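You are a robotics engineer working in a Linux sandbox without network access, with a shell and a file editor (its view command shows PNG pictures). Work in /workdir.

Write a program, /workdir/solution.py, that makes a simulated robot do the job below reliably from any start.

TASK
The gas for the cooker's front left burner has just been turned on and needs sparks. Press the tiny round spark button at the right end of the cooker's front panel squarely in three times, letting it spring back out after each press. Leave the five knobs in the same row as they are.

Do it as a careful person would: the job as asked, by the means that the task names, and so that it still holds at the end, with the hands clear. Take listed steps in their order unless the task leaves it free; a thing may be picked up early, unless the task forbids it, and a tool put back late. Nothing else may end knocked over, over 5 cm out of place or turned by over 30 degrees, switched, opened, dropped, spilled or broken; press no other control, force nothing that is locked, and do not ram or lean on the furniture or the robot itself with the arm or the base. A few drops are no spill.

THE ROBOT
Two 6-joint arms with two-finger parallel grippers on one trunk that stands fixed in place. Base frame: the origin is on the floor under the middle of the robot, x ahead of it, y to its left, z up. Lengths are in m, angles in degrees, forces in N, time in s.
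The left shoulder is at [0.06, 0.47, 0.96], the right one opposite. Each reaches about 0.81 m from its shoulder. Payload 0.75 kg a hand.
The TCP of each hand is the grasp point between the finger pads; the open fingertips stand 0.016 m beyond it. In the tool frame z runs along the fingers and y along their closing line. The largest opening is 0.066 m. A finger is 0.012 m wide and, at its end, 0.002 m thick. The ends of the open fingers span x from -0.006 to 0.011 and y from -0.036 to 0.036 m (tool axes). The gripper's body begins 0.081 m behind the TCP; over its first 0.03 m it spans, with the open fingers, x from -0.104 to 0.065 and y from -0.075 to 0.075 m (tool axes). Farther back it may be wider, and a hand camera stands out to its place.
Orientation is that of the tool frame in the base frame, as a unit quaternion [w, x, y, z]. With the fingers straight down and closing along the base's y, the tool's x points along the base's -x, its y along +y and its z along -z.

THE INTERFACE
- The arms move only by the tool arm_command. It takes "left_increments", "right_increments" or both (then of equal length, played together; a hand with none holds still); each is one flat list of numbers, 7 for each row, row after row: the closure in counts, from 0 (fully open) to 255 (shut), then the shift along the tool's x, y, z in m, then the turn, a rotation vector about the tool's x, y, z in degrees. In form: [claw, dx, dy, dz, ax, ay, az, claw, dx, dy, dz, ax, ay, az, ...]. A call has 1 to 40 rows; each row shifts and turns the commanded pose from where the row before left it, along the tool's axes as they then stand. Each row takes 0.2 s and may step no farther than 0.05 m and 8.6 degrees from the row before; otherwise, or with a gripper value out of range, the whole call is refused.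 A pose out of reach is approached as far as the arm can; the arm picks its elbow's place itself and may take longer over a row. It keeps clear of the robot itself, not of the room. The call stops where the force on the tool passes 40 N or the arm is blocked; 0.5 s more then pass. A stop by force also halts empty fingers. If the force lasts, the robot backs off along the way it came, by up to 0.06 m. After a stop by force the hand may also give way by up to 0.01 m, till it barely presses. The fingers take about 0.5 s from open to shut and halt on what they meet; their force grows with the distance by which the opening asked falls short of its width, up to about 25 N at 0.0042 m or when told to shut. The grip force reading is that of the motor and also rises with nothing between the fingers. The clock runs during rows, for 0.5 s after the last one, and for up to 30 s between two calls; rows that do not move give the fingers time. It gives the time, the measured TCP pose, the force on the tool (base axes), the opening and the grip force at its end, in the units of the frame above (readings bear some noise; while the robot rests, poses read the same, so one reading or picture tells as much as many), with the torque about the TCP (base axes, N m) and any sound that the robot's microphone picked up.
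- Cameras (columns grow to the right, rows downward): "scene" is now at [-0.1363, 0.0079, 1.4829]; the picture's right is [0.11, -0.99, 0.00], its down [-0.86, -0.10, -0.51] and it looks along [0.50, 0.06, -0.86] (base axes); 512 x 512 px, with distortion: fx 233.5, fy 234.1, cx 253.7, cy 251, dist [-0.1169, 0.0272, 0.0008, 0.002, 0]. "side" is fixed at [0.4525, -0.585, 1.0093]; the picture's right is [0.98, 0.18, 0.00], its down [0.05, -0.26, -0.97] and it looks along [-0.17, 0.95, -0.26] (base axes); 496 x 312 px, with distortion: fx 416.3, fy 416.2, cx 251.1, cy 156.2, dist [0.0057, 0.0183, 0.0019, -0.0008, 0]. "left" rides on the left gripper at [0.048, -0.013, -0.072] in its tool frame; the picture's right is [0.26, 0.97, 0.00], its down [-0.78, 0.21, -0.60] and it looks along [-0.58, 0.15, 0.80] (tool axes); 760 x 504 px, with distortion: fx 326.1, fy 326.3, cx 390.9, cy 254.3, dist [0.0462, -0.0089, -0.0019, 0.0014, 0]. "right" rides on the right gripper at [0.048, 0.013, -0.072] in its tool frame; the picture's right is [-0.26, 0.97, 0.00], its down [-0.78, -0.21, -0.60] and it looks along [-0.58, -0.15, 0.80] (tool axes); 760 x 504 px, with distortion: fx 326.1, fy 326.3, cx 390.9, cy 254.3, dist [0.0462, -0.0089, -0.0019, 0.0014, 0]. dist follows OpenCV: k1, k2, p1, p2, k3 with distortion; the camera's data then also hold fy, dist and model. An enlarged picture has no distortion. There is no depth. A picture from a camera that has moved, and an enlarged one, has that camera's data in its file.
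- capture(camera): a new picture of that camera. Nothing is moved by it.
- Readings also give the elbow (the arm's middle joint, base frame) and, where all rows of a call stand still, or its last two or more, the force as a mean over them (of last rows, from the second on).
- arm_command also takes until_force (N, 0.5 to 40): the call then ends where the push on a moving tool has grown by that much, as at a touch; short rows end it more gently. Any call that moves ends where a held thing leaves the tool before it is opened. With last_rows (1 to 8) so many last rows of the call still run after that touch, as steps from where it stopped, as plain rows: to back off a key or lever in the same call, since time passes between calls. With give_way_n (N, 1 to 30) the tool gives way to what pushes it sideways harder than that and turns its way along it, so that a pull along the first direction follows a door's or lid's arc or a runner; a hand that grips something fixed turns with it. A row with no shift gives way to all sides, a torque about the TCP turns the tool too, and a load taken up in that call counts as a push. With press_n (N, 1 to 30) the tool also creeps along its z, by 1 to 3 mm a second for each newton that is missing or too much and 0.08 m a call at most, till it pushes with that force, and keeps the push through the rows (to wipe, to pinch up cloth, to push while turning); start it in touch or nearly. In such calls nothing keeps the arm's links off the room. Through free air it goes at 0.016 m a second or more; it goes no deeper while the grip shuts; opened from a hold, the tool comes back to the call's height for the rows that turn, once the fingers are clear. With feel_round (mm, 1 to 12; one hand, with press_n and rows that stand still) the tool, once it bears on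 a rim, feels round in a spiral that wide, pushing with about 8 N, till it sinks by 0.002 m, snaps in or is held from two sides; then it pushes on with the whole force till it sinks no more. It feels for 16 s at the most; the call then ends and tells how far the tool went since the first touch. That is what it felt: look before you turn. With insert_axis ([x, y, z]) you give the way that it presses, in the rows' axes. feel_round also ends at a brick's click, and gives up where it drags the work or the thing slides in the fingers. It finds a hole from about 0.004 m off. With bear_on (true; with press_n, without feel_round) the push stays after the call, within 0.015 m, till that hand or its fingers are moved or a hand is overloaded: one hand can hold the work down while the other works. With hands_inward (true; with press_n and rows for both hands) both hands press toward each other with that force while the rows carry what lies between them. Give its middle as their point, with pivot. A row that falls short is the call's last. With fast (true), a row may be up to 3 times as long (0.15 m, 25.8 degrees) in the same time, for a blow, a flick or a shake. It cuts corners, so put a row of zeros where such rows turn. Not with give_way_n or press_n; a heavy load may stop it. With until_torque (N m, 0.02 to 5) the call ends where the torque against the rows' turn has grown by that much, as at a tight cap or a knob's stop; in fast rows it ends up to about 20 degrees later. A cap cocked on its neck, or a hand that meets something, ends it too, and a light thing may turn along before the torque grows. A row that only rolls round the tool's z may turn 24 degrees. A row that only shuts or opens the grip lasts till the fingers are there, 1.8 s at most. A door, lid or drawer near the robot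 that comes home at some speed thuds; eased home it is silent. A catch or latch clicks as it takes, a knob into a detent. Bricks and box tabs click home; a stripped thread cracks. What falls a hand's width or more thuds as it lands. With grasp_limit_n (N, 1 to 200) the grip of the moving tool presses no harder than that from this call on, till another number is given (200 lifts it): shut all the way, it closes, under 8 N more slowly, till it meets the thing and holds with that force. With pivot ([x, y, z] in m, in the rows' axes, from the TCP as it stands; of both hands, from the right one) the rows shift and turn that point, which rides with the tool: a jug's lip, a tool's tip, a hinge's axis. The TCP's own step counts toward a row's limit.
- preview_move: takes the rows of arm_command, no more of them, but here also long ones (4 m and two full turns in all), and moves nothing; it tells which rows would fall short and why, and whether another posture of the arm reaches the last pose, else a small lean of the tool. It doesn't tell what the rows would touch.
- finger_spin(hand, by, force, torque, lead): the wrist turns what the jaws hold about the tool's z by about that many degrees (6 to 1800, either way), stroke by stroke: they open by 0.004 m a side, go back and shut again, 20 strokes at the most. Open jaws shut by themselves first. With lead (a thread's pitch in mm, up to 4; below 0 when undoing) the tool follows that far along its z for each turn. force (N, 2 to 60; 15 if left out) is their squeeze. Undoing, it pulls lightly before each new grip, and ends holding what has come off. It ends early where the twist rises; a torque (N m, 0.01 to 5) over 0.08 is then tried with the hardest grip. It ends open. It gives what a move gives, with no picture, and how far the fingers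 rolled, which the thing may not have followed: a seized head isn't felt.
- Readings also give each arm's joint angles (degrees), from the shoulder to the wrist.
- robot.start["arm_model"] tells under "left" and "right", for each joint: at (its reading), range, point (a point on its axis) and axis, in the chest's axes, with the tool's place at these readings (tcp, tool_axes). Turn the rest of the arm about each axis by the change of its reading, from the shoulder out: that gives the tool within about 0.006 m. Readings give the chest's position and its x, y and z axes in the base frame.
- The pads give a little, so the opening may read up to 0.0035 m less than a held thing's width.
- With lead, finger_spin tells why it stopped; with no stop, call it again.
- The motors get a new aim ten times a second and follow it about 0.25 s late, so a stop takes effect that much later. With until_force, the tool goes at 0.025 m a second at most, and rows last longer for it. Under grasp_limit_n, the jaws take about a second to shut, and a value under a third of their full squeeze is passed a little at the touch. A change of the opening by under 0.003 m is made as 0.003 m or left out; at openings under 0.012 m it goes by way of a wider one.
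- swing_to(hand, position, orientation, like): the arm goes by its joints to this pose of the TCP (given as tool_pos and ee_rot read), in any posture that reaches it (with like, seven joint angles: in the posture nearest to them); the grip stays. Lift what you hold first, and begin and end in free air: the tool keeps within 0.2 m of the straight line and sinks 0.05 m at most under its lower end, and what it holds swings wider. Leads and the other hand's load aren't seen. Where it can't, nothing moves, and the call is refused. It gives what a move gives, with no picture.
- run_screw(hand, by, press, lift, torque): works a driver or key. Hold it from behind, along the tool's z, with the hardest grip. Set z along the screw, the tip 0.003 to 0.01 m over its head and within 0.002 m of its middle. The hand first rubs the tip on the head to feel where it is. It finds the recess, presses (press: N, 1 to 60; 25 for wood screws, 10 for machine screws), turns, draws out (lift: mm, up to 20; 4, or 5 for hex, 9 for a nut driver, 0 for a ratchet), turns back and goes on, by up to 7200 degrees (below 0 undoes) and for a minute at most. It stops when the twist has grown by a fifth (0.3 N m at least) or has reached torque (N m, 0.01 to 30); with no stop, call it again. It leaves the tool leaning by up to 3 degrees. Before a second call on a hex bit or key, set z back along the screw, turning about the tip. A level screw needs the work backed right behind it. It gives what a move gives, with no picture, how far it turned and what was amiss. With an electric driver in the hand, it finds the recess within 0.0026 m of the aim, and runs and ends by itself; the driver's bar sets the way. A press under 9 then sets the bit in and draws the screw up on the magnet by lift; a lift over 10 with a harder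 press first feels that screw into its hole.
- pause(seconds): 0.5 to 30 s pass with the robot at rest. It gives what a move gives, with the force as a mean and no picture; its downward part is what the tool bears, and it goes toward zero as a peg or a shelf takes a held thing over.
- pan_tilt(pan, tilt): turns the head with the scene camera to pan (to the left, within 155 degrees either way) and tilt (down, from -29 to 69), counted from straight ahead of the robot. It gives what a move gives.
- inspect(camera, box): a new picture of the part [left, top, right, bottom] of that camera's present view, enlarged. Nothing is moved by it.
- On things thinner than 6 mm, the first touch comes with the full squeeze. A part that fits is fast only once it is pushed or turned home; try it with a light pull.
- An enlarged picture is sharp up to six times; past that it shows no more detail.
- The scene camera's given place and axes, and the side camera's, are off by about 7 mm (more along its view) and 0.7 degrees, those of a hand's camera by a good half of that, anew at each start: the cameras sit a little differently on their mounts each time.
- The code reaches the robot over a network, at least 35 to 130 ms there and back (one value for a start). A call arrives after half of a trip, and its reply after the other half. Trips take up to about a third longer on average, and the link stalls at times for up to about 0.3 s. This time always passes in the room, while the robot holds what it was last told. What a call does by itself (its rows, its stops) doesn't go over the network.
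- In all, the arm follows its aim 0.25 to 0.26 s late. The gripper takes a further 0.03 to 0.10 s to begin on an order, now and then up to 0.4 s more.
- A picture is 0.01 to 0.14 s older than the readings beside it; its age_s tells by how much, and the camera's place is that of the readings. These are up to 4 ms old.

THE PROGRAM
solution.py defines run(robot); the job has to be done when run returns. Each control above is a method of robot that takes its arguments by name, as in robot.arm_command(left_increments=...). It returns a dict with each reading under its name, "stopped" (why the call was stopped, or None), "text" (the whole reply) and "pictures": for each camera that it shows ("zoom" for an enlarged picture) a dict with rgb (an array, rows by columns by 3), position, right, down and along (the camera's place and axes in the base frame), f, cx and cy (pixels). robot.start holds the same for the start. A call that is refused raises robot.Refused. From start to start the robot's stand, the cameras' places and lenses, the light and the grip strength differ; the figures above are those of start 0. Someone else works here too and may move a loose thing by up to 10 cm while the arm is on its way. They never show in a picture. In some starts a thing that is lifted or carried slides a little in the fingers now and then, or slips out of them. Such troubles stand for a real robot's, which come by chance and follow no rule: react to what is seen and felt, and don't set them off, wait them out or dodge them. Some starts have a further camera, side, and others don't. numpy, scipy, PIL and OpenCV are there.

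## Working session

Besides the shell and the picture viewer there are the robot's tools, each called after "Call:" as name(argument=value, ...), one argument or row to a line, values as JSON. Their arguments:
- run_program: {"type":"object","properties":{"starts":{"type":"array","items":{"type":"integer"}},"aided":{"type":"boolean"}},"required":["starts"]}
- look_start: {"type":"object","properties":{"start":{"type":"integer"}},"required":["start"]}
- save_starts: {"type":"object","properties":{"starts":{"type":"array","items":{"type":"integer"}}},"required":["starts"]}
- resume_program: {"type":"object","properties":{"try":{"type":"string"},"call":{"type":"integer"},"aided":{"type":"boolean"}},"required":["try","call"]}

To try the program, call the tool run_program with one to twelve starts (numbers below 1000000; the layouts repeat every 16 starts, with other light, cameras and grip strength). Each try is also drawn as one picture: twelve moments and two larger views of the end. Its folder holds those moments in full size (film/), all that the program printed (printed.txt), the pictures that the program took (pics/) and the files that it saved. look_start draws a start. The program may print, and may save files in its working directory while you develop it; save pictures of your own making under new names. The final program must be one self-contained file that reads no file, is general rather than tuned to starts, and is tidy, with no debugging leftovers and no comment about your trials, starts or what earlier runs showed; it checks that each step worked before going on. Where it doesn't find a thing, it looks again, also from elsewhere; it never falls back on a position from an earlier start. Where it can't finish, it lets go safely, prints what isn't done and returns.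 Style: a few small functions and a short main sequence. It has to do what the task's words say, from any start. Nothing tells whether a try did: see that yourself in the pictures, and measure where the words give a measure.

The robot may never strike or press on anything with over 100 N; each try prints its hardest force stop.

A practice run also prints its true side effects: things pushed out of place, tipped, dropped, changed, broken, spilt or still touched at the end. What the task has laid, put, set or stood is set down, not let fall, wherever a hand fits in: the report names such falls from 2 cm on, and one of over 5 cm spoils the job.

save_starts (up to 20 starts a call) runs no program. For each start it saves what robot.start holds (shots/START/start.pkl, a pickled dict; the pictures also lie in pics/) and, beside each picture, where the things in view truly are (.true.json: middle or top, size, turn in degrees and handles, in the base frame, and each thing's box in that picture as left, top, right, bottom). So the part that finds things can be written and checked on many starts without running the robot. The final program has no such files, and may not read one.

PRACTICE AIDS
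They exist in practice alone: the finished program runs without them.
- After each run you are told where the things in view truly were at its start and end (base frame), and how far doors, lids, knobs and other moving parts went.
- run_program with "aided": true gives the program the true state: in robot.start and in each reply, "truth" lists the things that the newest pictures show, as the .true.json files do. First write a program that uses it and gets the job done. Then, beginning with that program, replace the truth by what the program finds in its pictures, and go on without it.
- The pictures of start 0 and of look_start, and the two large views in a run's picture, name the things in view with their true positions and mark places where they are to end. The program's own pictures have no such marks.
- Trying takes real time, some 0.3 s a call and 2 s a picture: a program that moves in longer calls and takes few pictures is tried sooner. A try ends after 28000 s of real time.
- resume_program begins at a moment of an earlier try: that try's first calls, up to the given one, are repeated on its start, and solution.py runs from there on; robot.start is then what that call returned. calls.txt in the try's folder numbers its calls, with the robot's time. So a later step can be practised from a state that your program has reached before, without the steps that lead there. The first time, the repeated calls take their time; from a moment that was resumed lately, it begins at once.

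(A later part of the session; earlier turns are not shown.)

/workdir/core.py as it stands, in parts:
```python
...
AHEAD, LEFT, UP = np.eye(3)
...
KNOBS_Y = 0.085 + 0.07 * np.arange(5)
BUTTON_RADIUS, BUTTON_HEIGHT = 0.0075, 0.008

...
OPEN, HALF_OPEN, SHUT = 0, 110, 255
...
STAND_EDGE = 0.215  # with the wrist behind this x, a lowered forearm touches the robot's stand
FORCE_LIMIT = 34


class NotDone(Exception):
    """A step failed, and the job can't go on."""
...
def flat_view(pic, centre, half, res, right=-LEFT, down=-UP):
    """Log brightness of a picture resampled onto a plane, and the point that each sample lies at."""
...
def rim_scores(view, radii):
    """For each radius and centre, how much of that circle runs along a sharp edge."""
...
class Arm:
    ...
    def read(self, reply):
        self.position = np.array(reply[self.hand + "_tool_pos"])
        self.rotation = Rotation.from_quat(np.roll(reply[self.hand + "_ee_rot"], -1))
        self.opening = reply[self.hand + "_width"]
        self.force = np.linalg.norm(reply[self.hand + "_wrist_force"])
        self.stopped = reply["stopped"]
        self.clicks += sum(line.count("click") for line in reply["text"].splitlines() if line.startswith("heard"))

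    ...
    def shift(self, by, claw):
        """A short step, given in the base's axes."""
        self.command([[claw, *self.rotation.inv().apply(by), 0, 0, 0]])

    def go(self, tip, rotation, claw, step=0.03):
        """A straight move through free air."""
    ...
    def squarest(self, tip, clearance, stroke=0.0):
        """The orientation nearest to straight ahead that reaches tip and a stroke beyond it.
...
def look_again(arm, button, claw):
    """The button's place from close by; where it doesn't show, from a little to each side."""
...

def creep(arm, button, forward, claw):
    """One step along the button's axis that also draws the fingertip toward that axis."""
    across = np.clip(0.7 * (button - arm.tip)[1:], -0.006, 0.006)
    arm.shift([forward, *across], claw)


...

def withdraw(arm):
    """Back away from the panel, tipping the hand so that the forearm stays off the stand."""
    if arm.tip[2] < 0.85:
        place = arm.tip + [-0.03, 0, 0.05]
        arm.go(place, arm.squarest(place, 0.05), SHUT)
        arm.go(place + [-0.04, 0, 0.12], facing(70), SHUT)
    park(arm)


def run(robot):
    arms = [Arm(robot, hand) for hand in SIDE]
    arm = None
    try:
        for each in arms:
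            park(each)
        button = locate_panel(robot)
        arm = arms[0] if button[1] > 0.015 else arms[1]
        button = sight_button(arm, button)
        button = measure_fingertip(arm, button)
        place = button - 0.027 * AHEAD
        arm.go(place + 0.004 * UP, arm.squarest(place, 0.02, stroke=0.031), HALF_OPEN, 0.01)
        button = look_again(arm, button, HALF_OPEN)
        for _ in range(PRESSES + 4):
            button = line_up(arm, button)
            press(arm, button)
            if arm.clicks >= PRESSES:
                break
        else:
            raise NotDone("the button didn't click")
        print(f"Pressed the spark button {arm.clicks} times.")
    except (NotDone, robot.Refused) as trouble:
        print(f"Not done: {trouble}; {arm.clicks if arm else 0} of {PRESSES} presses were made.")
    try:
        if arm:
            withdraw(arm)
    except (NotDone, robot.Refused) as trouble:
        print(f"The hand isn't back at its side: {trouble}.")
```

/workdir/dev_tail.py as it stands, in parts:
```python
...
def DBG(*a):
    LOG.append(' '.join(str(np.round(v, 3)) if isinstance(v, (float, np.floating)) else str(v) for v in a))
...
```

```bash
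cd /workdir && cat runs/006_start0/log.txt | cut -c1-210
```

```text
  0.0 l [0.445 0.189 0.836] F [1.6, 0.2, 0.3] q 31.7 tilt 90.6 wx 0.445 w 0.066 [-0.0] 
  0.0 r [ 0.346 -0.077  0.856] F [-0.6, 0.5, 0.8] q 32.1 tilt 90.6 wx 0.346 w 0.066 [-0.0] 
  1.5 l [0.311 0.188 0.925] F [9.2, -12.3, 0.2] q 3.8 tilt 80.2 wx 0.272 w 0.066 [-0.0] 
  3.4 l [0.269 0.416 0.963] F [10.0, -3.5, 1.8] q -26.3 tilt 89.4 wx 0.264 w 0.066 [-0.0] 
  4.4 r [ 0.312 -0.074  0.922] F [8.5, 16.2, -0.3] q 21.1 tilt 80.5 wx 0.274 w 0.066 [-0.0] 
  6.6 r [ 0.268 -0.422  0.966] F [10.1, 3.3, 2.1] q -27.1 tilt 89.2 wx 0.263 w 0.066 [-0.0] 
panel [0.508 0.04  0.717] 0.859 0.679
 12.6 l [0.392 0.053 0.884] F [-8.1, 15.7, -1.2] q 30.5 tilt 65.0 wx 0.299 w 0.066 [-0.0] 
 14.5 l [0.44  0.037 0.729] F [-5.5, 14.3, 7.8] q 55.8 tilt 35.5 wx 0.263 w 0.066 [-0.0] 
  rim 0.653 33 0.43
  prof 33.496 [0.28 0.36 0.41 0.47 0.52 0.61 0.65 0.59 0.58 0.56 0.45]
 17.1 l [0.484 0.064 0.737] F [-6.5, 12.0, 10.1] q 67.6 tilt 6.9 wx 0.270 w 0.038 [-0.0] 
  corner (np.int64(132), np.int64(137))
  corner (np.int64(132), np.int64(223))
  gap -0.0 1.056
  rim 0.777 35 0.21
  prof 35.052 [0.55 0.47 0.38 0.43 0.53 0.59 0.62 0.7  0.78 0.72 0.59 0.45 0.38]
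 19.1 l [0.508 0.081 0.702] F [6.0, -10.9, -14.7] q 67.2 tilt 15.1 wx 0.294 w 0.038 [-0.0] 
  rim 0.675 36 0.344
  prof 36.052 [0.35 0.37 0.4  0.41 0.37 0.39 0.45 0.5  0.62 0.68 0.61 0.55 0.47 0.36]
 20.3 l [-34.1   6.3  -9. ] F [-3.6, 3.6, -6.2] q 66.6 tilt 15.6 wx 0.296 w 0.038 [-0.0] 
 21.2 l [-30.4   0.5  -3.4] F [-2.9, 4.0, -6.9] q 66.3 tilt 15.6 wx 0.300 w 0.038 [-0.0] 
 22.0 l [-25.8   1.1  -2. ] F [-3.1, 3.9, -6.7] q 66.2 tilt 15.8 wx 0.304 w 0.038 [-0.0] 
 22.8 l [-23.    0.   -0.3] F [-3.4, 4.3, -5.6] q 66.1 tilt 15.8 wx 0.307 w 0.038 [-0.0] 
 23.6 l [-18.1  -0.7   2.1] F [-5.0, 3.8, -4.3] q 66.1 tilt 15.7 wx 0.312 w 0.038 [-0.0] 
 24.5 l [-12.7  -1.9   5.8] F [-5.5, 5.8, 0.3] q 66.1 tilt 15.4 wx 0.317 w 0.038 [-0.0] 
 25.3 l [-10.3  -2.8   7.9] F [-7.4, 7.5, 4.1] q 66.1 tilt 15.1 wx 0.319 w 0.038 [-0.0] 
 26.2 l [-9.6 -4.2  9.3] F [-7.5, 8.8, 8.9] q 66.1 tilt 14.9 wx 0.320 w 0.038 [-0.0] 
 27.0 l [-10.4  -3.3   5.9] F [-0.7, 0.0, 5.6] q 66.6 tilt 14.8 wx 0.319 w 0.038 [-0.0] 
 27.8 l [-11.   -2.    3.5] F [2.9, -4.7, 2.8] q 67.0 tilt 14.7 wx 0.318 w 0.038 [-0.0] 
 28.6 l [-12.4   0.    1.6] F [3.8, -4.8, 3.3] q 67.1 tilt 14.6 wx 0.317 w 0.038 [-0.0] 
 29.5 l [-12.8   1.   -1.5] F [-2.9, 3.7, 7.2] q 67.4 tilt 14.7 wx 0.316 w 0.038 [-0.0] 
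  rim 0.693 37 0.348
  prof 37.111 [0.29 0.36 0.38 0.39 0.41 0.37 0.3  0.36 0.5  0.63 0.69 0.63 0.57 0.54 0.43]
lined [13.835 -2.686  2.598] [544.185  71.101 713.071]
 30.6 l [-13.8   3.2  -1.9] F [-7.3, 8.2, 8.4] q 67.4 tilt 14.7 wx 0.317 w 0.038 [-0.0] 
 31.5 l [-12.1   0.5   0.2] F [-8.2, 10.3, 9.6] q 67.5 tilt 14.6 wx 0.318 w 0.038 [-0.0] 
  rim 0.66 38 0.351
  prof 37.969 [0.3  0.35 0.4  0.39 0.34 0.33 0.37 0.43 0.52 0.63 0.66 0.62 0.52 0.42 0.32]
lined [ 9.822 -0.822 -0.081] [542.778  70.536 712.536]
PRESS [-2.411 -3.849 20.913]
 32.9 l [-10.3   1.2   0.7] F [-6.5, 7.2, 8.0] q 67.5 tilt 14.6 wx 0.319 w 0.0 [-0.0] 
 33.7 l [-7.3  0.1  1.4] F [-8.3, 11.4, 10.5] q 67.7 tilt 14.6 wx 0.322 w 0.0 [-0.0] 
 34.5 l [-4.5  1.3 -0.6] F [-10.4, 10.4, 10.7] q 68.1 tilt 14.7 wx 0.324 w 0.0 [-0.0] 
 35.4 l [-2.4 -0.   0.3] F [-8.7, 10.6, 9.6] q 68.2 tilt 14.6 wx 0.326 w 0.0 [-0.0] 
 36.2 l [-0.9 -0.8  0.2] F [-10.3, 11.7, 11.0] q 68.3 tilt 14.6 wx 0.328 w 0.0 [-0.0] 
 37.0 l [ 1.4  0.2 -0.1] F [-10.1, 10.9, 10.0] q 68.4 tilt 14.6 wx 0.330 w 0.0 [-0.0] 
 37.9 l [ 2.8 -0.3  0.4] F [-10.0, 11.4, 9.9] q 68.5 tilt 14.6 wx 0.332 w 0.0 [-0.0] 
 38.7 l [ 4.2 -0.2 -0.1] F [-12.2, 12.5, 11.5] q 68.6 tilt 14.7 wx 0.333 w 0.0 [0.0004] 
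 39.5 l [ 5.5 -0.2 -0.5] F [-12.9, 12.0, 12.1] q 68.7 tilt 14.7 wx 0.334 w 0.0 [0.0018] 
 40.3 l [ 6.4 -0.5 -0.3] F [-13.7, 12.7, 12.4] q 68.8 tilt 14.7 wx 0.335 w 0.0 [0.0026] ['heard: click']
 41.2 l [ 8.2 -1.2 -0.9] F [-19.2, 16.7, 14.3] q 69.0 tilt 14.7 wx 0.337 w 0.0 [0.004] 
 42.0 l [ 1.9  1.1 -5.7] F [5.8, -6.3, -4.4] q 69.0 tilt 15.0 wx 0.331 w 0.0 [-0.0] 
 42.8 l [-11.    5.3 -13.3] F [7.7, -9.2, -9.9] q 69.0 tilt 15.5 wx 0.319 w 0.0 [-0.0] 
 43.7 l [-23.2   5.4 -17.9] F [7.4, -9.0, -12.5] q 69.0 tilt 15.6 wx 0.307 w 0.0 [-0.0] 
 44.5 l [-23.3   5.4 -16.3] F [-1.3, 1.6, -7.7] q 68.8 tilt 15.5 wx 0.306 w 0.038 [-0.0] 
 45.3 l [-20.6   0.7  -9.5] F [-3.3, 4.8, -6.8] q 68.1 tilt 15.7 wx 0.309 w 0.038 [-0.0] 
 46.2 l [-17.9  -1.1  -3.7] F [-3.1, 2.3, -8.3] q 67.4 tilt 15.7 wx 0.312 w 0.038 [-0.0] 
 47.0 l [-13.9   0.1  -0.3] F [0.0, -2.1, -9.8] q 66.9 tilt 15.7 wx 0.316 w 0.038 [-0.0] 
  rim 0.704 38 0.336
  prof 37.94 [0.34 0.38 0.44 0.41 0.33 0.31 0.37 0.46 0.55 0.67 0.7  0.65 0.55 0.41 0.28]
lined [12.042  0.261  0.457] [541.427  70.36  712.04 ]
PRESS [-2.411 -3.849 20.913]
 48.4 l [-12.3  -0.2   0.9] F [-3.0, 2.5, -6.8] q 66.9 tilt 15.6 wx 0.316 w 0.0 [-0.0] 
 49.2 l [-9.6 -1.   3.4] F [-5.9, 4.8, -2.1] q 66.8 tilt 15.4 wx 0.319 w 0.0 [-0.0] 
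 50.0 l [-5.2 -0.7  5.1] F [-6.5, 6.6, 0.0] q 66.8 tilt 15.3 wx 0.323 w 0.0 [-0.0] 
 50.9 l [-1.  -2.3  9.3] F [-7.7, 8.7, 5.7] q 66.8 tilt 14.9 wx 0.327 w 0.0 [-0.0] 
 51.7 l [ 3.3 -3.2  8.6] F [-9.7, 10.7, 10.8] q 67.5 tilt 14.6 wx 0.331 w 0.0 [-0.0] 
 52.5 l [ 4.9 -1.9  1.9] F [-9.8, 10.1, 10.4] q 68.5 tilt 14.6 wx 0.332 w 0.0 [-0.0] 
 53.4 l [ 6.1 -2.   1.3] F [-11.3, 10.5, 11.3] q 68.7 tilt 14.6 wx 0.334 w 0.0 [0.0011] 
 54.2 l [ 7.3 -1.9  1.3] F [-11.9, 9.0, 11.0] q 68.8 tilt 14.6 wx 0.335 w 0.0 [0.002] 
 55.0 l [ 8.4 -2.   1.2] F [-10.4, 7.0, 9.4] q 68.9 tilt 14.5 wx 0.336 w 0.0 [0.0031] ['heard: click']
 55.8 l [ 9.6 -2.2  1. ] F [-19.9, 16.6, 15.0] q 69.0 tilt 14.6 wx 0.337 w 0.0 [0.004] 
 56.7 l [ 3.6  2.1 -4.6] F [5.5, -6.0, -3.7] q 69.0 tilt 15.0 wx 0.331 w 0.0 [-0.0] 
 57.5 l [ -9.    5.8 -12. ] F [7.3, -7.3, -9.1] q 69.0 tilt 15.2 wx 0.319 w 0.0 [-0.0] 
 58.3 l [-22.9   8.  -18. ] F [8.3, -8.8, -13.5] q 69.0 tilt 15.4 wx 0.305 w 0.0 [-0.0] 
 59.6 l [-21.9   6.8 -15.8] F [-3.3, 4.9, -5.9] q 68.9 tilt 15.2 wx 0.306 w 0.038 [-0.0] 
 60.5 l [-19.    1.6 -11.7] F [-3.2, 4.5, -6.1] q 68.7 tilt 15.4 wx 0.309 w 0.038 [-0.0] 
 61.3 l [-14.9  -0.5  -6.2] F [-3.8, 3.7, -6.3] q 68.1 tilt 15.4 wx 0.313 w 0.038 [-0.0] 
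 62.1 l [-11.8  -1.1  -2.1] F [-2.7, 3.3, -7.3] q 67.6 tilt 15.4 wx 0.316 w 0.038 [-0.0] 
 63.0 l [-10.5  -2.2   2.6] F [4.8, -9.6, -13.1] q 67.1 tilt 15.1 wx 0.317 w 0.038 [-0.0] 
 63.8 l [-10.8  -2.    2.3] F [7.1, -11.6, -12.3] q 67.1 tilt 15.2 wx 0.317 w 0.038 [-0.0] 
 64.6 l [-11.7  -1.2   1.2] F [8.0, -11.1, -11.5] q 67.1 tilt 15.3 wx 0.316 w 0.038 [-0.0] 
 65.5 l [-12.2  -0.3   0.8] F [7.6, -11.7, -12.5] q 67.1 tilt 15.4 wx 0.316 w 0.038 [-0.0] 
  rim 0.709 37 0.343
  prof 37.162 [0.33 0.35 0.37 0.4  0.39 0.36 0.38 0.45 0.52 0.63 0.71 0.66 0.58 0.49 0.38]
lined [12.971  0.787  0.358] [542.474  70.545 712.074]
PRESS [-2.411 -3.849 20.913]
 66.8 l [-13.9   0.6   0.6] F [6.7, -11.1, -14.0] q 67.0 tilt 15.4 wx 0.315 w 0.0 [-0.0] 
 67.7 l [-12.6   1.5  -0.1] F [-3.2, 2.6, -6.0] q 66.9 tilt 15.6 wx 0.317 w 0.0 [-0.0] 
 68.6 l [-8.7  0.7  1.8] F [-4.3, 4.4, -3.5] q 66.9 tilt 15.6 wx 0.321 w 0.0 [-0.0] 
 69.4 l [-4.6 -1.2  6.3] F [-6.3, 8.0, 2.4] q 66.9 tilt 15.1 wx 0.324 w 0.0 [-0.0] 
 70.3 l [-1.2 -2.8  9.4] F [-9.2, 8.9, 7.1] q 66.9 tilt 14.7 wx 0.327 w 0.0 [-0.0] 
 71.1 l [ 2.3 -2.3  7.8] F [-10.6, 10.8, 9.8] q 67.5 tilt 14.6 wx 0.331 w 0.0 [-0.0] 
 71.9 l [ 4.  -1.5  3.7] F [-11.5, 11.1, 11.4] q 68.2 tilt 14.5 wx 0.332 w 0.0 [-0.0] 
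 72.8 l [ 4.5 -2.1  1.1] F [-11.5, 11.1, 11.7] q 68.7 tilt 14.5 wx 0.333 w 0.0 [0.0005] 
 73.6 l [ 5.7 -2.2  0.8] F [-11.5, 10.6, 12.4] q 68.9 tilt 14.4 wx 0.334 w 0.0 [0.0014] 
 74.4 l [ 6.7 -2.4  0.6] F [-13.1, 10.0, 12.3] q 69.0 tilt 14.5 wx 0.335 w 0.0 [0.0024] ['heard: click']
 75.2 l [ 8.5 -2.8 -0.1] F [-17.4, 15.1, 15.0] q 69.3 tilt 14.5 wx 0.337 w 0.0 [0.004] 
 76.1 l [ 2.5  0.9 -5.6] F [5.3, -6.2, -1.4] q 69.3 tilt 14.8 wx 0.331 w 0.0 [-0.0] 
 76.9 l [ -9.5   4.9 -12.2] F [6.6, -7.5, -6.5] q 69.3 tilt 15.0 wx 0.319 w 0.0 [-0.0] 
 77.7 l [-22.8   7.6 -18.7] F [7.7, -9.9, -11.6] q 69.2 tilt 15.3 wx 0.306 w 0.0 [-0.0] 
 78.8 l [-53.5   7.7  29.2] F [7.2, -11.1, -13.6] q 66.2 tilt 6.1 wx 0.269 w 0.0 [-0.0] 
 81.6 l [-97.    8.5 148.3] F [-1.9, 1.8, -7.5] q 33.9 tilt 70.0 wx 0.367 w 0.0 [-0.0] 
 83.0 l [-223.4    8.8  225.9] F [8.8, -14.9, -0.4] q 17.9 tilt 79.0 wx 0.274 w 0.066 [-0.0] 
 85.3 l [-275.9  345.8  247.9] F [10.6, -2.0, 1.4] q -26.6 tilt 90.2 wx 0.265 w 0.066 [-0.0] 
```

View /workdir/runs/006_start0/film.png

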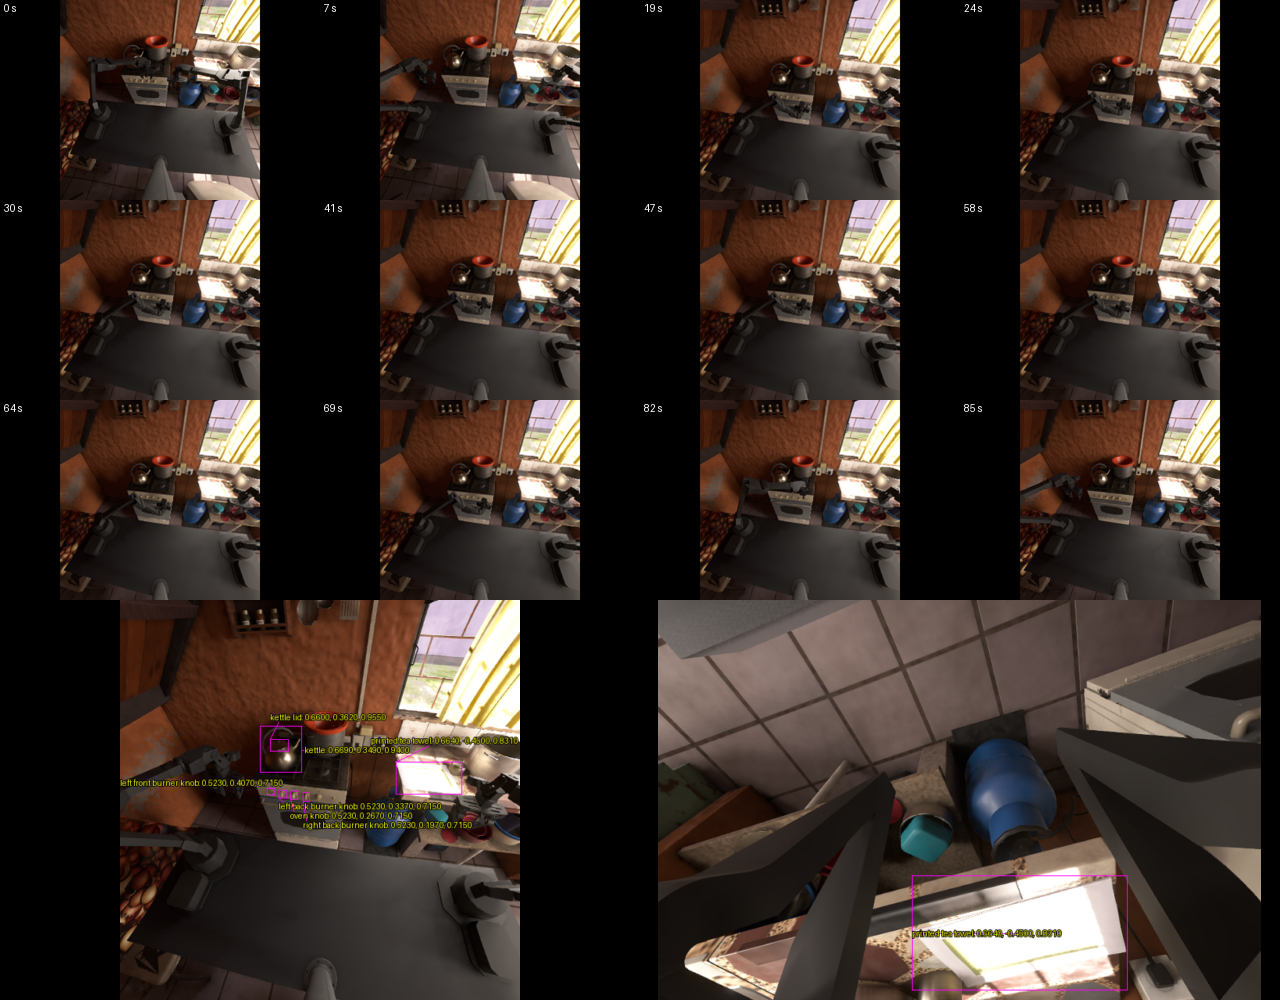

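```bash
cd /workdir && cat > brief.py <<'E'
import sys,re
for f in sys.argv[1:]:
    print('==',f)
    for l in open(f+'/log.txt'):
        if l.startswith(('  prof','  corner')): continue
        l=re.sub(r' F \[([^\]]*)\]',lambda m:' F%.0f'%(sum(float(v)**2 for v in m.group(1).split(','))**.5),l.rstrip())
        l=re.sub(r' w [0-9.]+','',l).replace('[-0.0]','').replace('tilt ','t').replace("'heard: ","'")
        print(re.sub(r' +',' ',l))
E
python brief.py runs/006_start1 runs/006_start2 runs/006_start3 | awk '!/^ ?[0-6]\.[0-9] /'
```

```text
== runs/006_start1
panel [ 0.472 -0.016 0.712] 0.861 0.698
 12.3 r [ 0.349 -0.022 0.881] F18 q 32.2 t64.9 wx 0.256 
 14.2 r [ 0.403 -0.016 0.723] F16 q 51.5 t49.6 wx 0.262 
 rim 0.611 41 0.308
 16.3 r [ 0.421 -0.022 0.734] F12 q 51.6 t38.4 wx 0.251 
 gap 0.0 0.952
 rim 0.601 36 0.253
 18.5 r [ 0.445 -0.025 0.73 ] F15 q 64.2 t15.7 wx 0.242 
 rim 0.691 36 0.368
 19.7 r [-26. 0. 13.4] F16 q 65.5 t15.3 wx 0.244 
 20.6 r [-22.1 0.1 7. ] F16 q 66.9 t15.1 wx 0.248 
 21.4 r [-17.8 -0. 2.3] F16 q 67.9 t15.1 wx 0.252 
 22.3 r [-13.9 -0.4 0.2] F17 q 68.4 t15.1 wx 0.256 
 rim 0.701 38 0.359
lined [13.512 0.631 -2.376] [472.846 -22.306 710.572]
 23.5 r [-11.7 -0.3 0.5] F17 q 68.7 t15.0 wx 0.257 
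 rim 0.659 38 0.389
lined [10.793 0.279 -1.589] [471.425 -22.251 710.47 ]
PRESS [ 4.865 -3.103 11.799]
 25.0 r [-9.6 0.7 1.2] F18 q 68.7 t15.1 wx 0.258 
 25.9 r [-7.3 -0.7 -0.9] F16 q 69.0 t15.1 wx 0.260 
 26.8 r [-4.8 -0.1 0.4] F17 q 69.1 t14.9 wx 0.263 
 27.7 r [-2.5 -0.3 0.3] F17 q 69.2 t14.9 wx 0.265 
 28.5 r [-0.2 -0.6 -0.3] F17 q 69.5 t14.9 wx 0.267 
 29.4 r [ 1.9 0.4 -0.6] F18 q 69.7 t14.8 wx 0.269 
 30.3 r [ 3.6 -0.5 -0.8] F14 q 69.7 t14.9 wx 0.271 
 31.1 r [ 5.1 -0. -0.4] F18 q 69.7 t14.9 wx 0.273 [0.0]
 32.0 r [ 6.2 0.4 -0.1] F18 q 69.8 t15.1 wx 0.274 [0.001]
 32.9 r [ 8. 0.4 -0.4] F19 q 69.8 t15.1 wx 0.276 [0.0026] ['click']
 33.9 r [ 9.4 1.1 -0.7] F23 q 70.0 t15.1 wx 0.277 [0.004]
 34.7 r [ 2.8 0.4 -4. ] F8 q 70.1 t15.4 wx 0.271 
 35.6 r [-10.3 -1.6 -10.2] F12 q 70.1 t15.5 wx 0.258 
 36.5 r [-23.4 -3.5 -14.8] F16 q 70.1 t15.7 wx 0.245 
 37.9 r [-22.5 -4.7 -14.5] F16 q 69.9 t15.7 wx 0.246 
 38.7 r [-20.1 -3.4 -10.3] F9 q 69.3 t15.9 wx 0.248 
 39.6 r [-15.9 -0.7 -4.8] F9 q 68.8 t15.9 wx 0.253 
 40.4 r [-11.9 -0.1 -1.4] F8 q 68.5 t15.9 wx 0.257 
 rim 0.67 37 0.386
lined [13.231 -0.256 0.661] [472.592 -22.084 710.924]
PRESS [ 4.865 -3.103 11.799]
 41.9 r [-12.7 0.5 -0.6] F7 q 68.5 t15.8 wx 0.257 
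 42.7 r [-10. -1.1 -0.4] F7 q 68.4 t15.7 wx 0.259 
 43.6 r [-6.6 -0.1 1.5] F6 q 68.4 t15.7 wx 0.263 
 44.5 r [-3.3 2.8 4.8] F7 q 68.4 t15.6 wx 0.266 
 45.4 r [-0.2 2.3 6. ] F9 q 68.4 t15.5 wx 0.269 
 46.2 r [2.6 3.3 8.3] F13 q 68.4 t15.2 wx 0.272 
 47.1 r [5.4 3.4 9. ] F17 q 68.5 t15.0 wx 0.274 [0.0001]
 47.9 r [6.3 4.3 5.4] F17 q 69.3 t15.0 wx 0.275 [0.0013]
 48.8 r [7.8 4.3 3.9] F16 q 69.6 t15.0 wx 0.276 [0.003] ['click']
 49.7 r [9. 4.4 3.5] F23 q 69.8 t15.0 wx 0.278 [0.004]
 50.5 r [ 3.6 0.3 -2.2] F5 q 69.8 t15.3 wx 0.273 
 51.4 r [-9.5 -2.9 -8.6] F10 q 69.8 t15.5 wx 0.260 
 52.3 r [-22.4 -5.3 -13.9] F14 q 69.8 t15.6 wx 0.247 
 53.7 r [-22.3 -6.7 -14.3] F7 q 69.8 t15.6 wx 0.247 
 54.5 r [-19.2 -3.2 -12.1] F9 q 69.7 t15.8 wx 0.250 
 55.4 r [-15. -1.4 -6.2] F9 q 69.1 t15.8 wx 0.255 
 56.3 r [-12.1 -0.1 -2.9] F8 q 68.8 t15.7 wx 0.257 
 57.2 r [-11.4 1.3 1. ] F12 q 68.4 t15.7 wx 0.258 
 58.0 r [-11.2 1.4 1.5] F17 q 68.4 t15.7 wx 0.258 
 58.9 r [-11.5 0.5 0.7] F21 q 68.4 t15.7 wx 0.258 
 rim 0.679 37 0.38
lined [11.958 -1.104 -1.788] [472.687 -22.288 710.343]
 60.1 r [-11.7 0.6 1.4] F20 q 68.3 t15.7 wx 0.258 
 61.0 r [-11.6 0.6 1.6] F16 q 68.3 t15.7 wx 0.258 
 61.9 r [-11.7 0.6 1.6] F17 q 68.3 t15.7 wx 0.258 
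 62.8 r [-12. 0.2 1.2] F16 q 68.2 t15.7 wx 0.258 
 rim 0.689 38 0.372
lined [11.206 -0.431 -1.855] [471.446 -22.242 710.497]
PRESS [ 4.865 -3.103 11.799]
 64.2 r [-10.7 0. 1.4] F8 q 68.2 t15.7 wx 0.258 
 65.1 r [-9. -1.3 1.6] F6 q 68.2 t15.6 wx 0.259 
 66.0 r [-5.7 0.4 3.8] F9 q 68.2 t15.6 wx 0.263 
 66.9 r [-1.6 4. 8. ] F13 q 68.2 t15.3 wx 0.266 
 67.7 r [1.3 3.2 7.6] F17 q 68.4 t15.2 wx 0.269 
 68.6 r [3.4 0.8 2.6] F17 q 69.1 t15.2 wx 0.271 
 69.4 r [5.5 0.7 0.5] F17 q 69.5 t15.1 wx 0.273 [0.0002]
 70.3 r [6.4 0.9 0.5] F17 q 69.6 t15.3 wx 0.274 [0.0012]
 71.2 r [7.8 0.8 0.5] F18 q 69.6 t15.4 wx 0.276 [0.0027] ['click']
 72.1 r [9.3 1. 0.1] F23 q 69.8 t15.4 wx 0.277 [0.004]
 72.9 r [ 4.4 -0.4 -2.6] F5 q 69.9 t15.1 wx 0.272 
 73.8 r [-9.3 -2.9 -8.8] F9 q 69.9 t15.4 wx 0.259 
 74.7 r [-21.8 -3.7 -12.7] F13 q 69.9 t15.4 wx 0.246 
 76.3 r [-57.2 -10.5 27.5] F7 q 52.5 t42.2 wx 0.261 
 78.0 r [-91.2 -2.2 155.2] F8 q 37.4 t70.1 wx 0.313 
 79.3 r [-158.2 -4.2 220.9] F8 q 30.3 t80.0 wx 0.281 
 81.7 r [-200.1 -394.2 253.4] F12 q -24.1 t89.7 wx 0.275 
== runs/006_start2
panel [0.464 0.043 0.719] 0.899 0.618
 11.7 l [0.343 0.048 0.892] F17 q 26.2 t64.9 wx 0.250 
 13.5 l [0.397 0.043 0.733] F13 q 46.5 t52.4 wx 0.263 
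 rim 0.604 38 0.237
 15.5 l [0.424 0.043 0.744] F17 q 50.6 t37.4 wx 0.252 
 gap 0.0 1.064
 rim 0.601 37 0.27
 17.1 l [0.441 0.043 0.72 ] F18 q 61.8 t21.5 wx 0.235 
 rim 0.658 35 0.314
 18.1 l [-33.3 -1.5 4.5] F15 q 62.8 t20.9 wx 0.236 
 18.9 l [-29.7 1.5 1.9] F18 q 63.3 t20.7 wx 0.240 
 19.7 l [-25.3 -0.1 0.8] F19 q 63.8 t20.7 wx 0.244 
 20.5 l [-20.6 0.1 0.7] F18 q 64.1 t20.7 wx 0.249 
 21.3 l [-17.5 -0.2 0.3] F19 q 64.3 t20.7 wx 0.252 
 22.0 l [-12.9 -0.7 -0.7] F18 q 64.7 t20.8 wx 0.257 
 rim 0.656 38 0.315
lined [12.677 0.703 0.244] [476.828 42.412 711.909]
PRESS [ 0.749 0.1 21.681]
 23.3 l [-12.8 -1.4 -0.3] F18 q 64.9 t20.7 wx 0.257 
 24.1 l [-10.4 0. 0. ] F18 q 64.9 t20.7 wx 0.259 
 24.8 l [-7.6 -0.4 0.9] F18 q 65.0 t20.6 wx 0.262 
 25.6 l [-4.8 0.7 -0.8] F19 q 65.4 t20.6 wx 0.265 
 26.4 l [-2.6 0.3 -0.4] F15 q 65.4 t20.6 wx 0.267 
 27.2 l [-0.9 0.9 -0.5] F19 q 65.4 t20.7 wx 0.269 
 28.0 l [2.2 0.1 0.1] F18 q 65.6 t20.7 wx 0.272 
 28.8 l [3.4 0.3 0.1] F18 q 65.6 t20.7 wx 0.273 
 29.5 l [ 5.1 -0.8 0.4] F21 q 65.8 t20.7 wx 0.275 [0.0005]
 30.3 l [ 5.9 -1.1 0.1] F20 q 65.9 t20.7 wx 0.276 [0.0014]
 31.1 l [ 7.3 -1.2 -0. ] F18 q 66.0 t20.6 wx 0.277 [0.0026] ['click']
 31.8 l [ 8.5 -2.1 -0.9] F28 q 66.3 t20.6 wx 0.278 [0.004]
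 32.6 l [ 2.7 -0.7 -5.3] F10 q 66.3 t20.9 wx 0.273 
 33.4 l [-11. 1.5 -11.4] F13 q 66.3 t21.2 wx 0.259 
 34.1 l [-23.3 7.4 -19. ] F21 q 66.3 t21.6 wx 0.248 
 34.9 l [-23.3 6. -17.7] F8 q 66.3 t21.7 wx 0.248 
 35.7 l [-19.5 2.2 -12. ] F8 q 66.0 t21.6 wx 0.251 
 36.5 l [-16.3 0.1 -6.5] F9 q 65.5 t21.6 wx 0.255 
 37.3 l [-11.7 -0.6 -1.4] F11 q 64.9 t21.6 wx 0.259 
 rim 0.652 38 0.322
lined [10.49 0.46 1.821] [475.9 42.308 711.816]
PRESS [ 0.749 0.1 21.681]
 38.6 l [-10.5 -0.7 -0.8] F10 q 64.9 t21.6 wx 0.260 
 39.3 l [-8.2 0.2 0.1] F8 q 64.8 t21.5 wx 0.262 
 40.1 l [-4.9 -1.8 2.5] F7 q 64.8 t21.5 wx 0.265 
 40.9 l [-3.2 -1.5 3.3] F8 q 64.8 t21.5 wx 0.267 
 41.6 l [ 0.1 -1.6 4.7] F8 q 64.8 t21.2 wx 0.270 
 42.4 l [ 2.4 -2.5 6.1] F10 q 64.8 t21.0 wx 0.272 
 43.2 l [ 5.9 -2.2 7.3] F15 q 64.8 t20.9 wx 0.275 
 43.9 l [ 7.6 -3.3 7.4] F20 q 65.0 t20.6 wx 0.276 [0.0007]
 44.7 l [ 8.2 -4.5 5.6] F18 q 65.5 t20.4 wx 0.276 [0.0014]
 45.5 l [ 9.2 -4.9 4.2] F17 q 65.7 t20.1 wx 0.277 [0.003] ['click']
 46.4 l [10.8 -5. 3.5] F24 q 65.8 t20.1 wx 0.279 [0.004]
 47.3 l [ 4.7 -2. -1.4] F6 q 65.9 t20.6 wx 0.273 
 48.1 l [-6.3 3.4 -8.3] F9 q 65.9 t21.0 wx 0.263 
 48.8 l [-18.8 3.7 -12.5] F13 q 65.9 t21.1 wx 0.251 
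 50.1 l [-19.4 6.1 -13.6] F7 q 65.9 t21.4 wx 0.250 
 50.9 l [-17.3 6.5 -13.5] F8 q 65.8 t21.7 wx 0.253 
 51.6 l [-13.1 1.7 -8.4] F8 q 65.7 t21.8 wx 0.257 
 52.4 l [-11.2 -0.8 -0.8] F13 q 64.8 t21.6 wx 0.259 
 rim 0.636 37 0.332
lined [11.491 0.995 1.208] [476.217 42.544 711.845]
PRESS [ 0.749 0.1 21.681]
 53.7 l [-11.3 -1.2 -0.3] F9 q 64.8 t21.6 wx 0.259 
 54.5 l [-8.6 0.9 0.1] F7 q 64.7 t21.6 wx 0.262 
 55.2 l [-4.9 -0.2 2.1] F7 q 64.7 t21.5 wx 0.265 
 56.0 l [-2.1 -3.1 5.1] F9 q 64.7 t21.4 wx 0.268 
 56.8 l [ 0.6 -2.4 5.9] F11 q 64.7 t21.2 wx 0.270 
 57.5 l [ 3.2 -2.9 7.3] F13 q 64.7 t20.9 wx 0.273 
 58.3 l [ 6.5 -3.4 7.8] F20 q 64.9 t20.7 wx 0.276 
 59.1 l [ 7.5 -5.1 5.2] F20 q 65.5 t20.4 wx 0.276 [0.0009]
 59.8 l [ 9.1 -5.3 4.7] F10 q 65.7 t20.1 wx 0.277 [0.0025] ['click']
 60.6 l [ 9.9 -5.7 4.6] F16 q 65.7 t20.2 wx 0.278 [0.0034]
 61.4 l [ 3.5 -0.3 -2.2] F8 q 65.7 t20.8 wx 0.273 
 62.1 l [-7.1 2.6 -7.3] F9 q 65.7 t21.0 wx 0.262 
 62.9 l [-20.3 5.1 -12.9] F13 q 65.7 t21.2 wx 0.250 
 64.3 l [-54.2 8.1 29.7] F19 q 46.7 t43.1 wx 0.261 
 65.8 l [-92.4 8. 153.1] F9 q 32.0 t70.8 wx 0.312 
 67.0 l [-164.2 9.4 220. ] F9 q 24.0 t79.9 wx 0.274 
 69.4 l [-203.7 367.3 251.9] F14 q -25.2 t89.4 wx 0.271 
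== runs/006_start3
panel [ 0.528 -0.057 0.709] 0.868 0.611
 12.0 r [ 0.408 -0.065 0.883] F19 q 30.0 t65.0 wx 0.315 
 14.0 r [ 0.461 -0.058 0.722] F17 q 60.4 t24.3 wx 0.263 
 rim 0.745 41 0.373
 16.1 r [ 0.473 -0.038 0.742] F18 q 68.1 t7.4 wx 0.259 
 gap -0.0 1.024
 rim 0.776 37 0.289
 17.7 r [ 0.482 -0.043 0.699] F22 q 68.2 t17.0 wx 0.274 
 rim 0.749 38 0.302
 18.8 r [-26.1 -1.5 -9.8] F14 q 67.4 t17.5 wx 0.277 
 19.6 r [-24.2 -0.8 -5.8] F9 q 66.9 t17.5 wx 0.279 
 20.4 r [-20. -1.3 -2.5] F10 q 66.4 t17.6 wx 0.284 
 21.1 r [-16.3 -0.6 -1.2] F10 q 66.3 t17.6 wx 0.287 
 21.9 r [-11.8 -0.5 0.7] F8 q 66.3 t17.6 wx 0.292 
 rim 0.778 37 0.374
lined [14.006 0.045 -0.658] [512.896 -40.881 714.226]
PRESS [ 0.235 1.22 18.142]
 23.2 r [-12.8 1. 0.7] F9 q 66.3 t17.8 wx 0.293 
 24.0 r [-10.1 0.4 1.8] F8 q 66.2 t17.8 wx 0.295 
 24.7 r [-6.9 0.9 3.4] F7 q 66.2 t17.6 wx 0.298 
 25.5 r [-3. 2.3 6.8] F9 q 66.2 t17.5 wx 0.302 
 26.3 r [1. 3.2 9.6] F14 q 66.2 t17.1 wx 0.306 
 27.0 r [ 4.1 3.8 11.2] F19 q 66.4 t16.8 wx 0.308 
 27.8 r [5.8 3. 6.8] F20 q 67.1 t16.9 wx 0.310 [0.0005]
 28.6 r [6.4 2.7 2.9] F20 q 67.7 t16.9 wx 0.311 [0.002]
 29.4 r [ 7.6 1.3 -0.2] F19 q 68.1 t17.1 wx 0.312 [0.0032] ['click']
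 30.1 r [ 8.5 1.6 -1.3] F24 q 68.4 t17.1 wx 0.313 [0.004]
 30.9 r [ 4. -1.3 -4.7] F8 q 68.4 t17.0 wx 0.308 
 31.7 r [ -8.1 -4.1 -11.2] F11 q 68.4 t17.3 wx 0.297 
 32.4 r [-21. -5.9 -16.8] F15 q 68.4 t17.3 wx 0.284 
 33.7 r [-21.6 -6.4 -18.1] F8 q 68.4 t17.6 wx 0.284 
 34.5 r [-20.4 -3.7 -16.2] F9 q 68.2 t17.9 wx 0.285 
 35.3 r [-15.9 -1.3 -9.5] F9 q 67.5 t17.9 wx 0.290 
 36.0 r [-12.4 0.1 -3.9] F9 q 66.9 t17.9 wx 0.293 
 36.8 r [-10.9 1.2 0.2] F12 q 66.5 t17.8 wx 0.295 
 rim 0.762 37 0.376
lined [11.476 -1.337 -0.935] [512.582 -41.086 713.967]
PRESS [ 0.235 1.22 18.142]
 38.1 r [-10.3 2.4 2.6] F12 q 66.2 t17.8 wx 0.295 
 38.9 r [-7.7 0.7 2.8] F7 q 66.2 t17.8 wx 0.297 
 39.6 r [-3.8 1.2 4.9] F9 q 66.2 t17.6 wx 0.301 
 40.4 r [-0.6 3.1 8. ] F12 q 66.2 t17.5 wx 0.304 
 41.2 r [ 3.8 3.8 11.3] F19 q 66.2 t17.1 wx 0.308 
 42.0 r [5. 1.8 5.6] F18 q 66.9 t17.2 wx 0.309 
 42.8 r [6. 2.6 3.7] F20 q 67.5 t17.0 wx 0.310 [0.0014]
 43.5 r [7.3 2.7 3.1] F20 q 67.8 t16.9 wx 0.311 [0.0029] ['click']
 44.3 r [8.7 2.6 1.7] F23 q 68.0 t17.1 wx 0.313 [0.004]
 45.1 r [ 3.7 0.5 -0.7] F6 q 68.0 t16.9 wx 0.308 
 45.9 r [-10.9 -3.1 -9.6] F14 q 68.0 t17.3 wx 0.294 
 46.6 r [-23.2 -5.3 -15.1] F16 q 68.0 t17.5 wx 0.282 
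 47.9 r [-23. -5.9 -14.6] F9 q 68.0 t17.3 wx 0.282 
 48.7 r [-21.3 -2.7 -12.9] F9 q 68.0 t17.5 wx 0.283 
 49.5 r [-16.5 -1.1 -7.8] F9 q 67.3 t17.8 wx 0.289 
 50.2 r [-12.6 -0.1 -1.5] F9 q 66.5 t17.7 wx 0.292 
 51.0 r [-11.8 -0.1 -0.9] F11 q 66.4 t17.9 wx 0.293 
 rim 0.727 38 0.371
lined [11.625 -0.328 0.073] [511.313 -41.518 713.918]
PRESS [ 0.235 1.22 18.142]
 52.3 r [-9.7 0.8 1.6] F13 q 66.2 t17.8 wx 0.294 
 53.1 r [-7.6 0.7 2.8] F8 q 66.1 t17.8 wx 0.296 
 53.8 r [-4.1 1.8 5.3] F7 q 66.1 t17.5 wx 0.299 
 54.6 r [-1.1 3.7 8.9] F12 q 66.1 t17.3 wx 0.302 
 55.4 r [ 2.8 3.1 10.7] F17 q 66.1 t17.0 wx 0.306 
 56.2 r [5.9 2.3 7.3] F18 q 66.9 t16.8 wx 0.309 
 56.9 r [7.7 2.5 4.4] F19 q 67.5 t16.8 wx 0.310 [0.0012]
 57.7 r [8.1 1.3 0.3] F20 q 68.1 t16.8 wx 0.311 [0.0021]
 58.5 r [ 9.8 1.3 -0.5] F22 q 68.3 t16.8 wx 0.313 [0.0039] ['click']
 59.3 r [10.1 1.9 -1.5] F26 q 68.4 t17.0 wx 0.313 [0.004]
 60.0 r [ 5.2 -2.8 -6. ] F10 q 68.5 t17.0 wx 0.308 
 60.8 r [ -7.7 -6. -13.2] F14 q 68.5 t17.4 wx 0.296 
 61.6 r [-19.8 -6.7 -18. ] F17 q 68.5 t17.5 wx 0.284 
 62.8 r [-50.8 -10.7 28.1] F20 q 55.2 t25.0 wx 0.263 
 64.9 r [-93. -5.3 147.5] F8 q 36.9 t70.7 wx 0.346 
 66.1 r [-199.5 -2.7 220.9] F21 q 24.3 t79.4 wx 0.272 
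 68.5 r [-241.8 -376.2 250.9] F13 q -25.8 t89.8 wx 0.269 
```

```bash
cd /workdir && python - <<'E'
s=open('core.py').read()
a=s.index('def creep'); b=s.index('def withdraw')
s=s[:a]+'''def back_off(arm, button, claw):
    """Draw the fingertip away from the button, to the run-up's start above its axis."""
    for _ in range(8):
        back, _, up = button + RUN_UP - arm.tip
        if back > -0.005 and up < 0.006:
            return
        arm.shift([np.clip(back, -0.03, 0), 0, np.clip(up, 0, 0.02)], claw)
    raise NotDone("the finger didn't come away from the button")


def creep(arm, button, forward, claw):
    """One step along the button's axis that also draws the fingertip toward that axis.

    The shoulder sticks when it reverses, so the step rises no more than it can with that joint at rest.
    """
    _, left, up = 0.7 * (button - arm.tip)
    arm.shift([forward, np.clip(left, -0.004, 0.004), np.clip(up, -0.008, 0.6 * forward)], claw)


def astray(arm, button):
    """How far the fingertip is from the button's axis."""
    return np.linalg.norm((button - arm.tip)[1:])


def line_up(arm, button, gap=0.012):
    """Come down onto the button's axis just before it, and confirm that with a fresh picture."""
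    for _ in range(4):
        back_off(arm, button, HALF_OPEN)
        for _ in range(12):
            spare = (button - arm.tip)[0] - gap
            if spare < 0.003 and astray(arm, button) < 0.002:
                break
            creep(arm, button, np.clip(spare, 0, 0.003), HALF_OPEN)
        button = look_again(arm, button, HALF_OPEN)
        DBG('lined', (button - arm.tip) * 1000, button * 1000)
        if astray(arm, button) < 0.003 and (button - arm.tip)[0] > gap / 2:
            return button
    raise NotDone("the fingertip wouldn't settle before the button")


def press(arm, button):
    """Push in until the button clicks and is home, then draw back to let it spring out."""
    before = arm.clicks
    for _ in range(22):
        depth = (arm.tip - button)[0]
        creep(arm, button, 0.003 if depth < -0.005 else 0.002, SHUT)
        if arm.stopped or arm.force > FORCE_LIMIT:
            break
        if arm.clicks > before:
            arm.shift(0.004 * AHEAD, SHUT)
            break
        if depth > 0.008 or astray(arm, button) > 0.0045:
            break
    back_off(arm, button, SHUT)


'''+s[b:]
s=s.replace('BUTTON_RADIUS, BUTTON_HEIGHT = 0.0075, 0.008','BUTTON_RADIUS, BUTTON_HEIGHT = 0.0079, 0.008')
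s=s.replace('''FORCE_LIMIT = 34
''','''FORCE_LIMIT = 36
RUN_UP = np.array([-0.026, 0.0, 0.014])  # where each press starts, from the button
''')
s=s.replace('''        place = button - 0.027 * AHEAD
        arm.go(place + 0.004 * UP, arm.squarest(place, 0.02, stroke=0.031), HALF_OPEN, 0.01)
''','''        arm.go(button + RUN_UP, arm.squarest(button - 0.02 * AHEAD, 0.025, stroke=0.024), HALF_OPEN, 0.01)
''')
open('core.py','w').write(s)
E
cat core.py dev_tail.py > solution.py
cat > t9.py <<'E'
from solution import *; from t7 import cases; from PIL import Image
tiles=[]
for n,p,b in cases:
    if n not in ('5f0','3z8','3z9'): continue
    v,_=flat_view(p,b,(0.055,0.055),0.0002)
    S=rim_scores(v,np.arange(27,54)); k,r,c=np.unravel_index(S.argmax(),S.shape)
    S[:,max(0,r-25):r+25,max(0,c-25):c+25]=0
    k,r,c=np.unravel_index(S.argmax(),S.shape)
    t=np.clip((v-np.percentile(v,1))/(np.percentile(v,99)-np.percentile(v,1))*255,0,255).astype(np.uint8).copy()
    t=cv2.cvtColor(t,cv2.COLOR_GRAY2RGB); cv2.circle(t,(int(c),int(r)),int(27+k),(255,0,0),1); tiles.append(t); print(n,S.max(),r,c,27+k)
Image.fromarray(np.hstack(tiles)).save('pics/a.png')
E
python t9.py
```

```text
5f0 0.5028881546658901 219 484 27
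3z8 0.46683551167620596 219 519 30
3z9 0.4732820514301549 201 510 32
```

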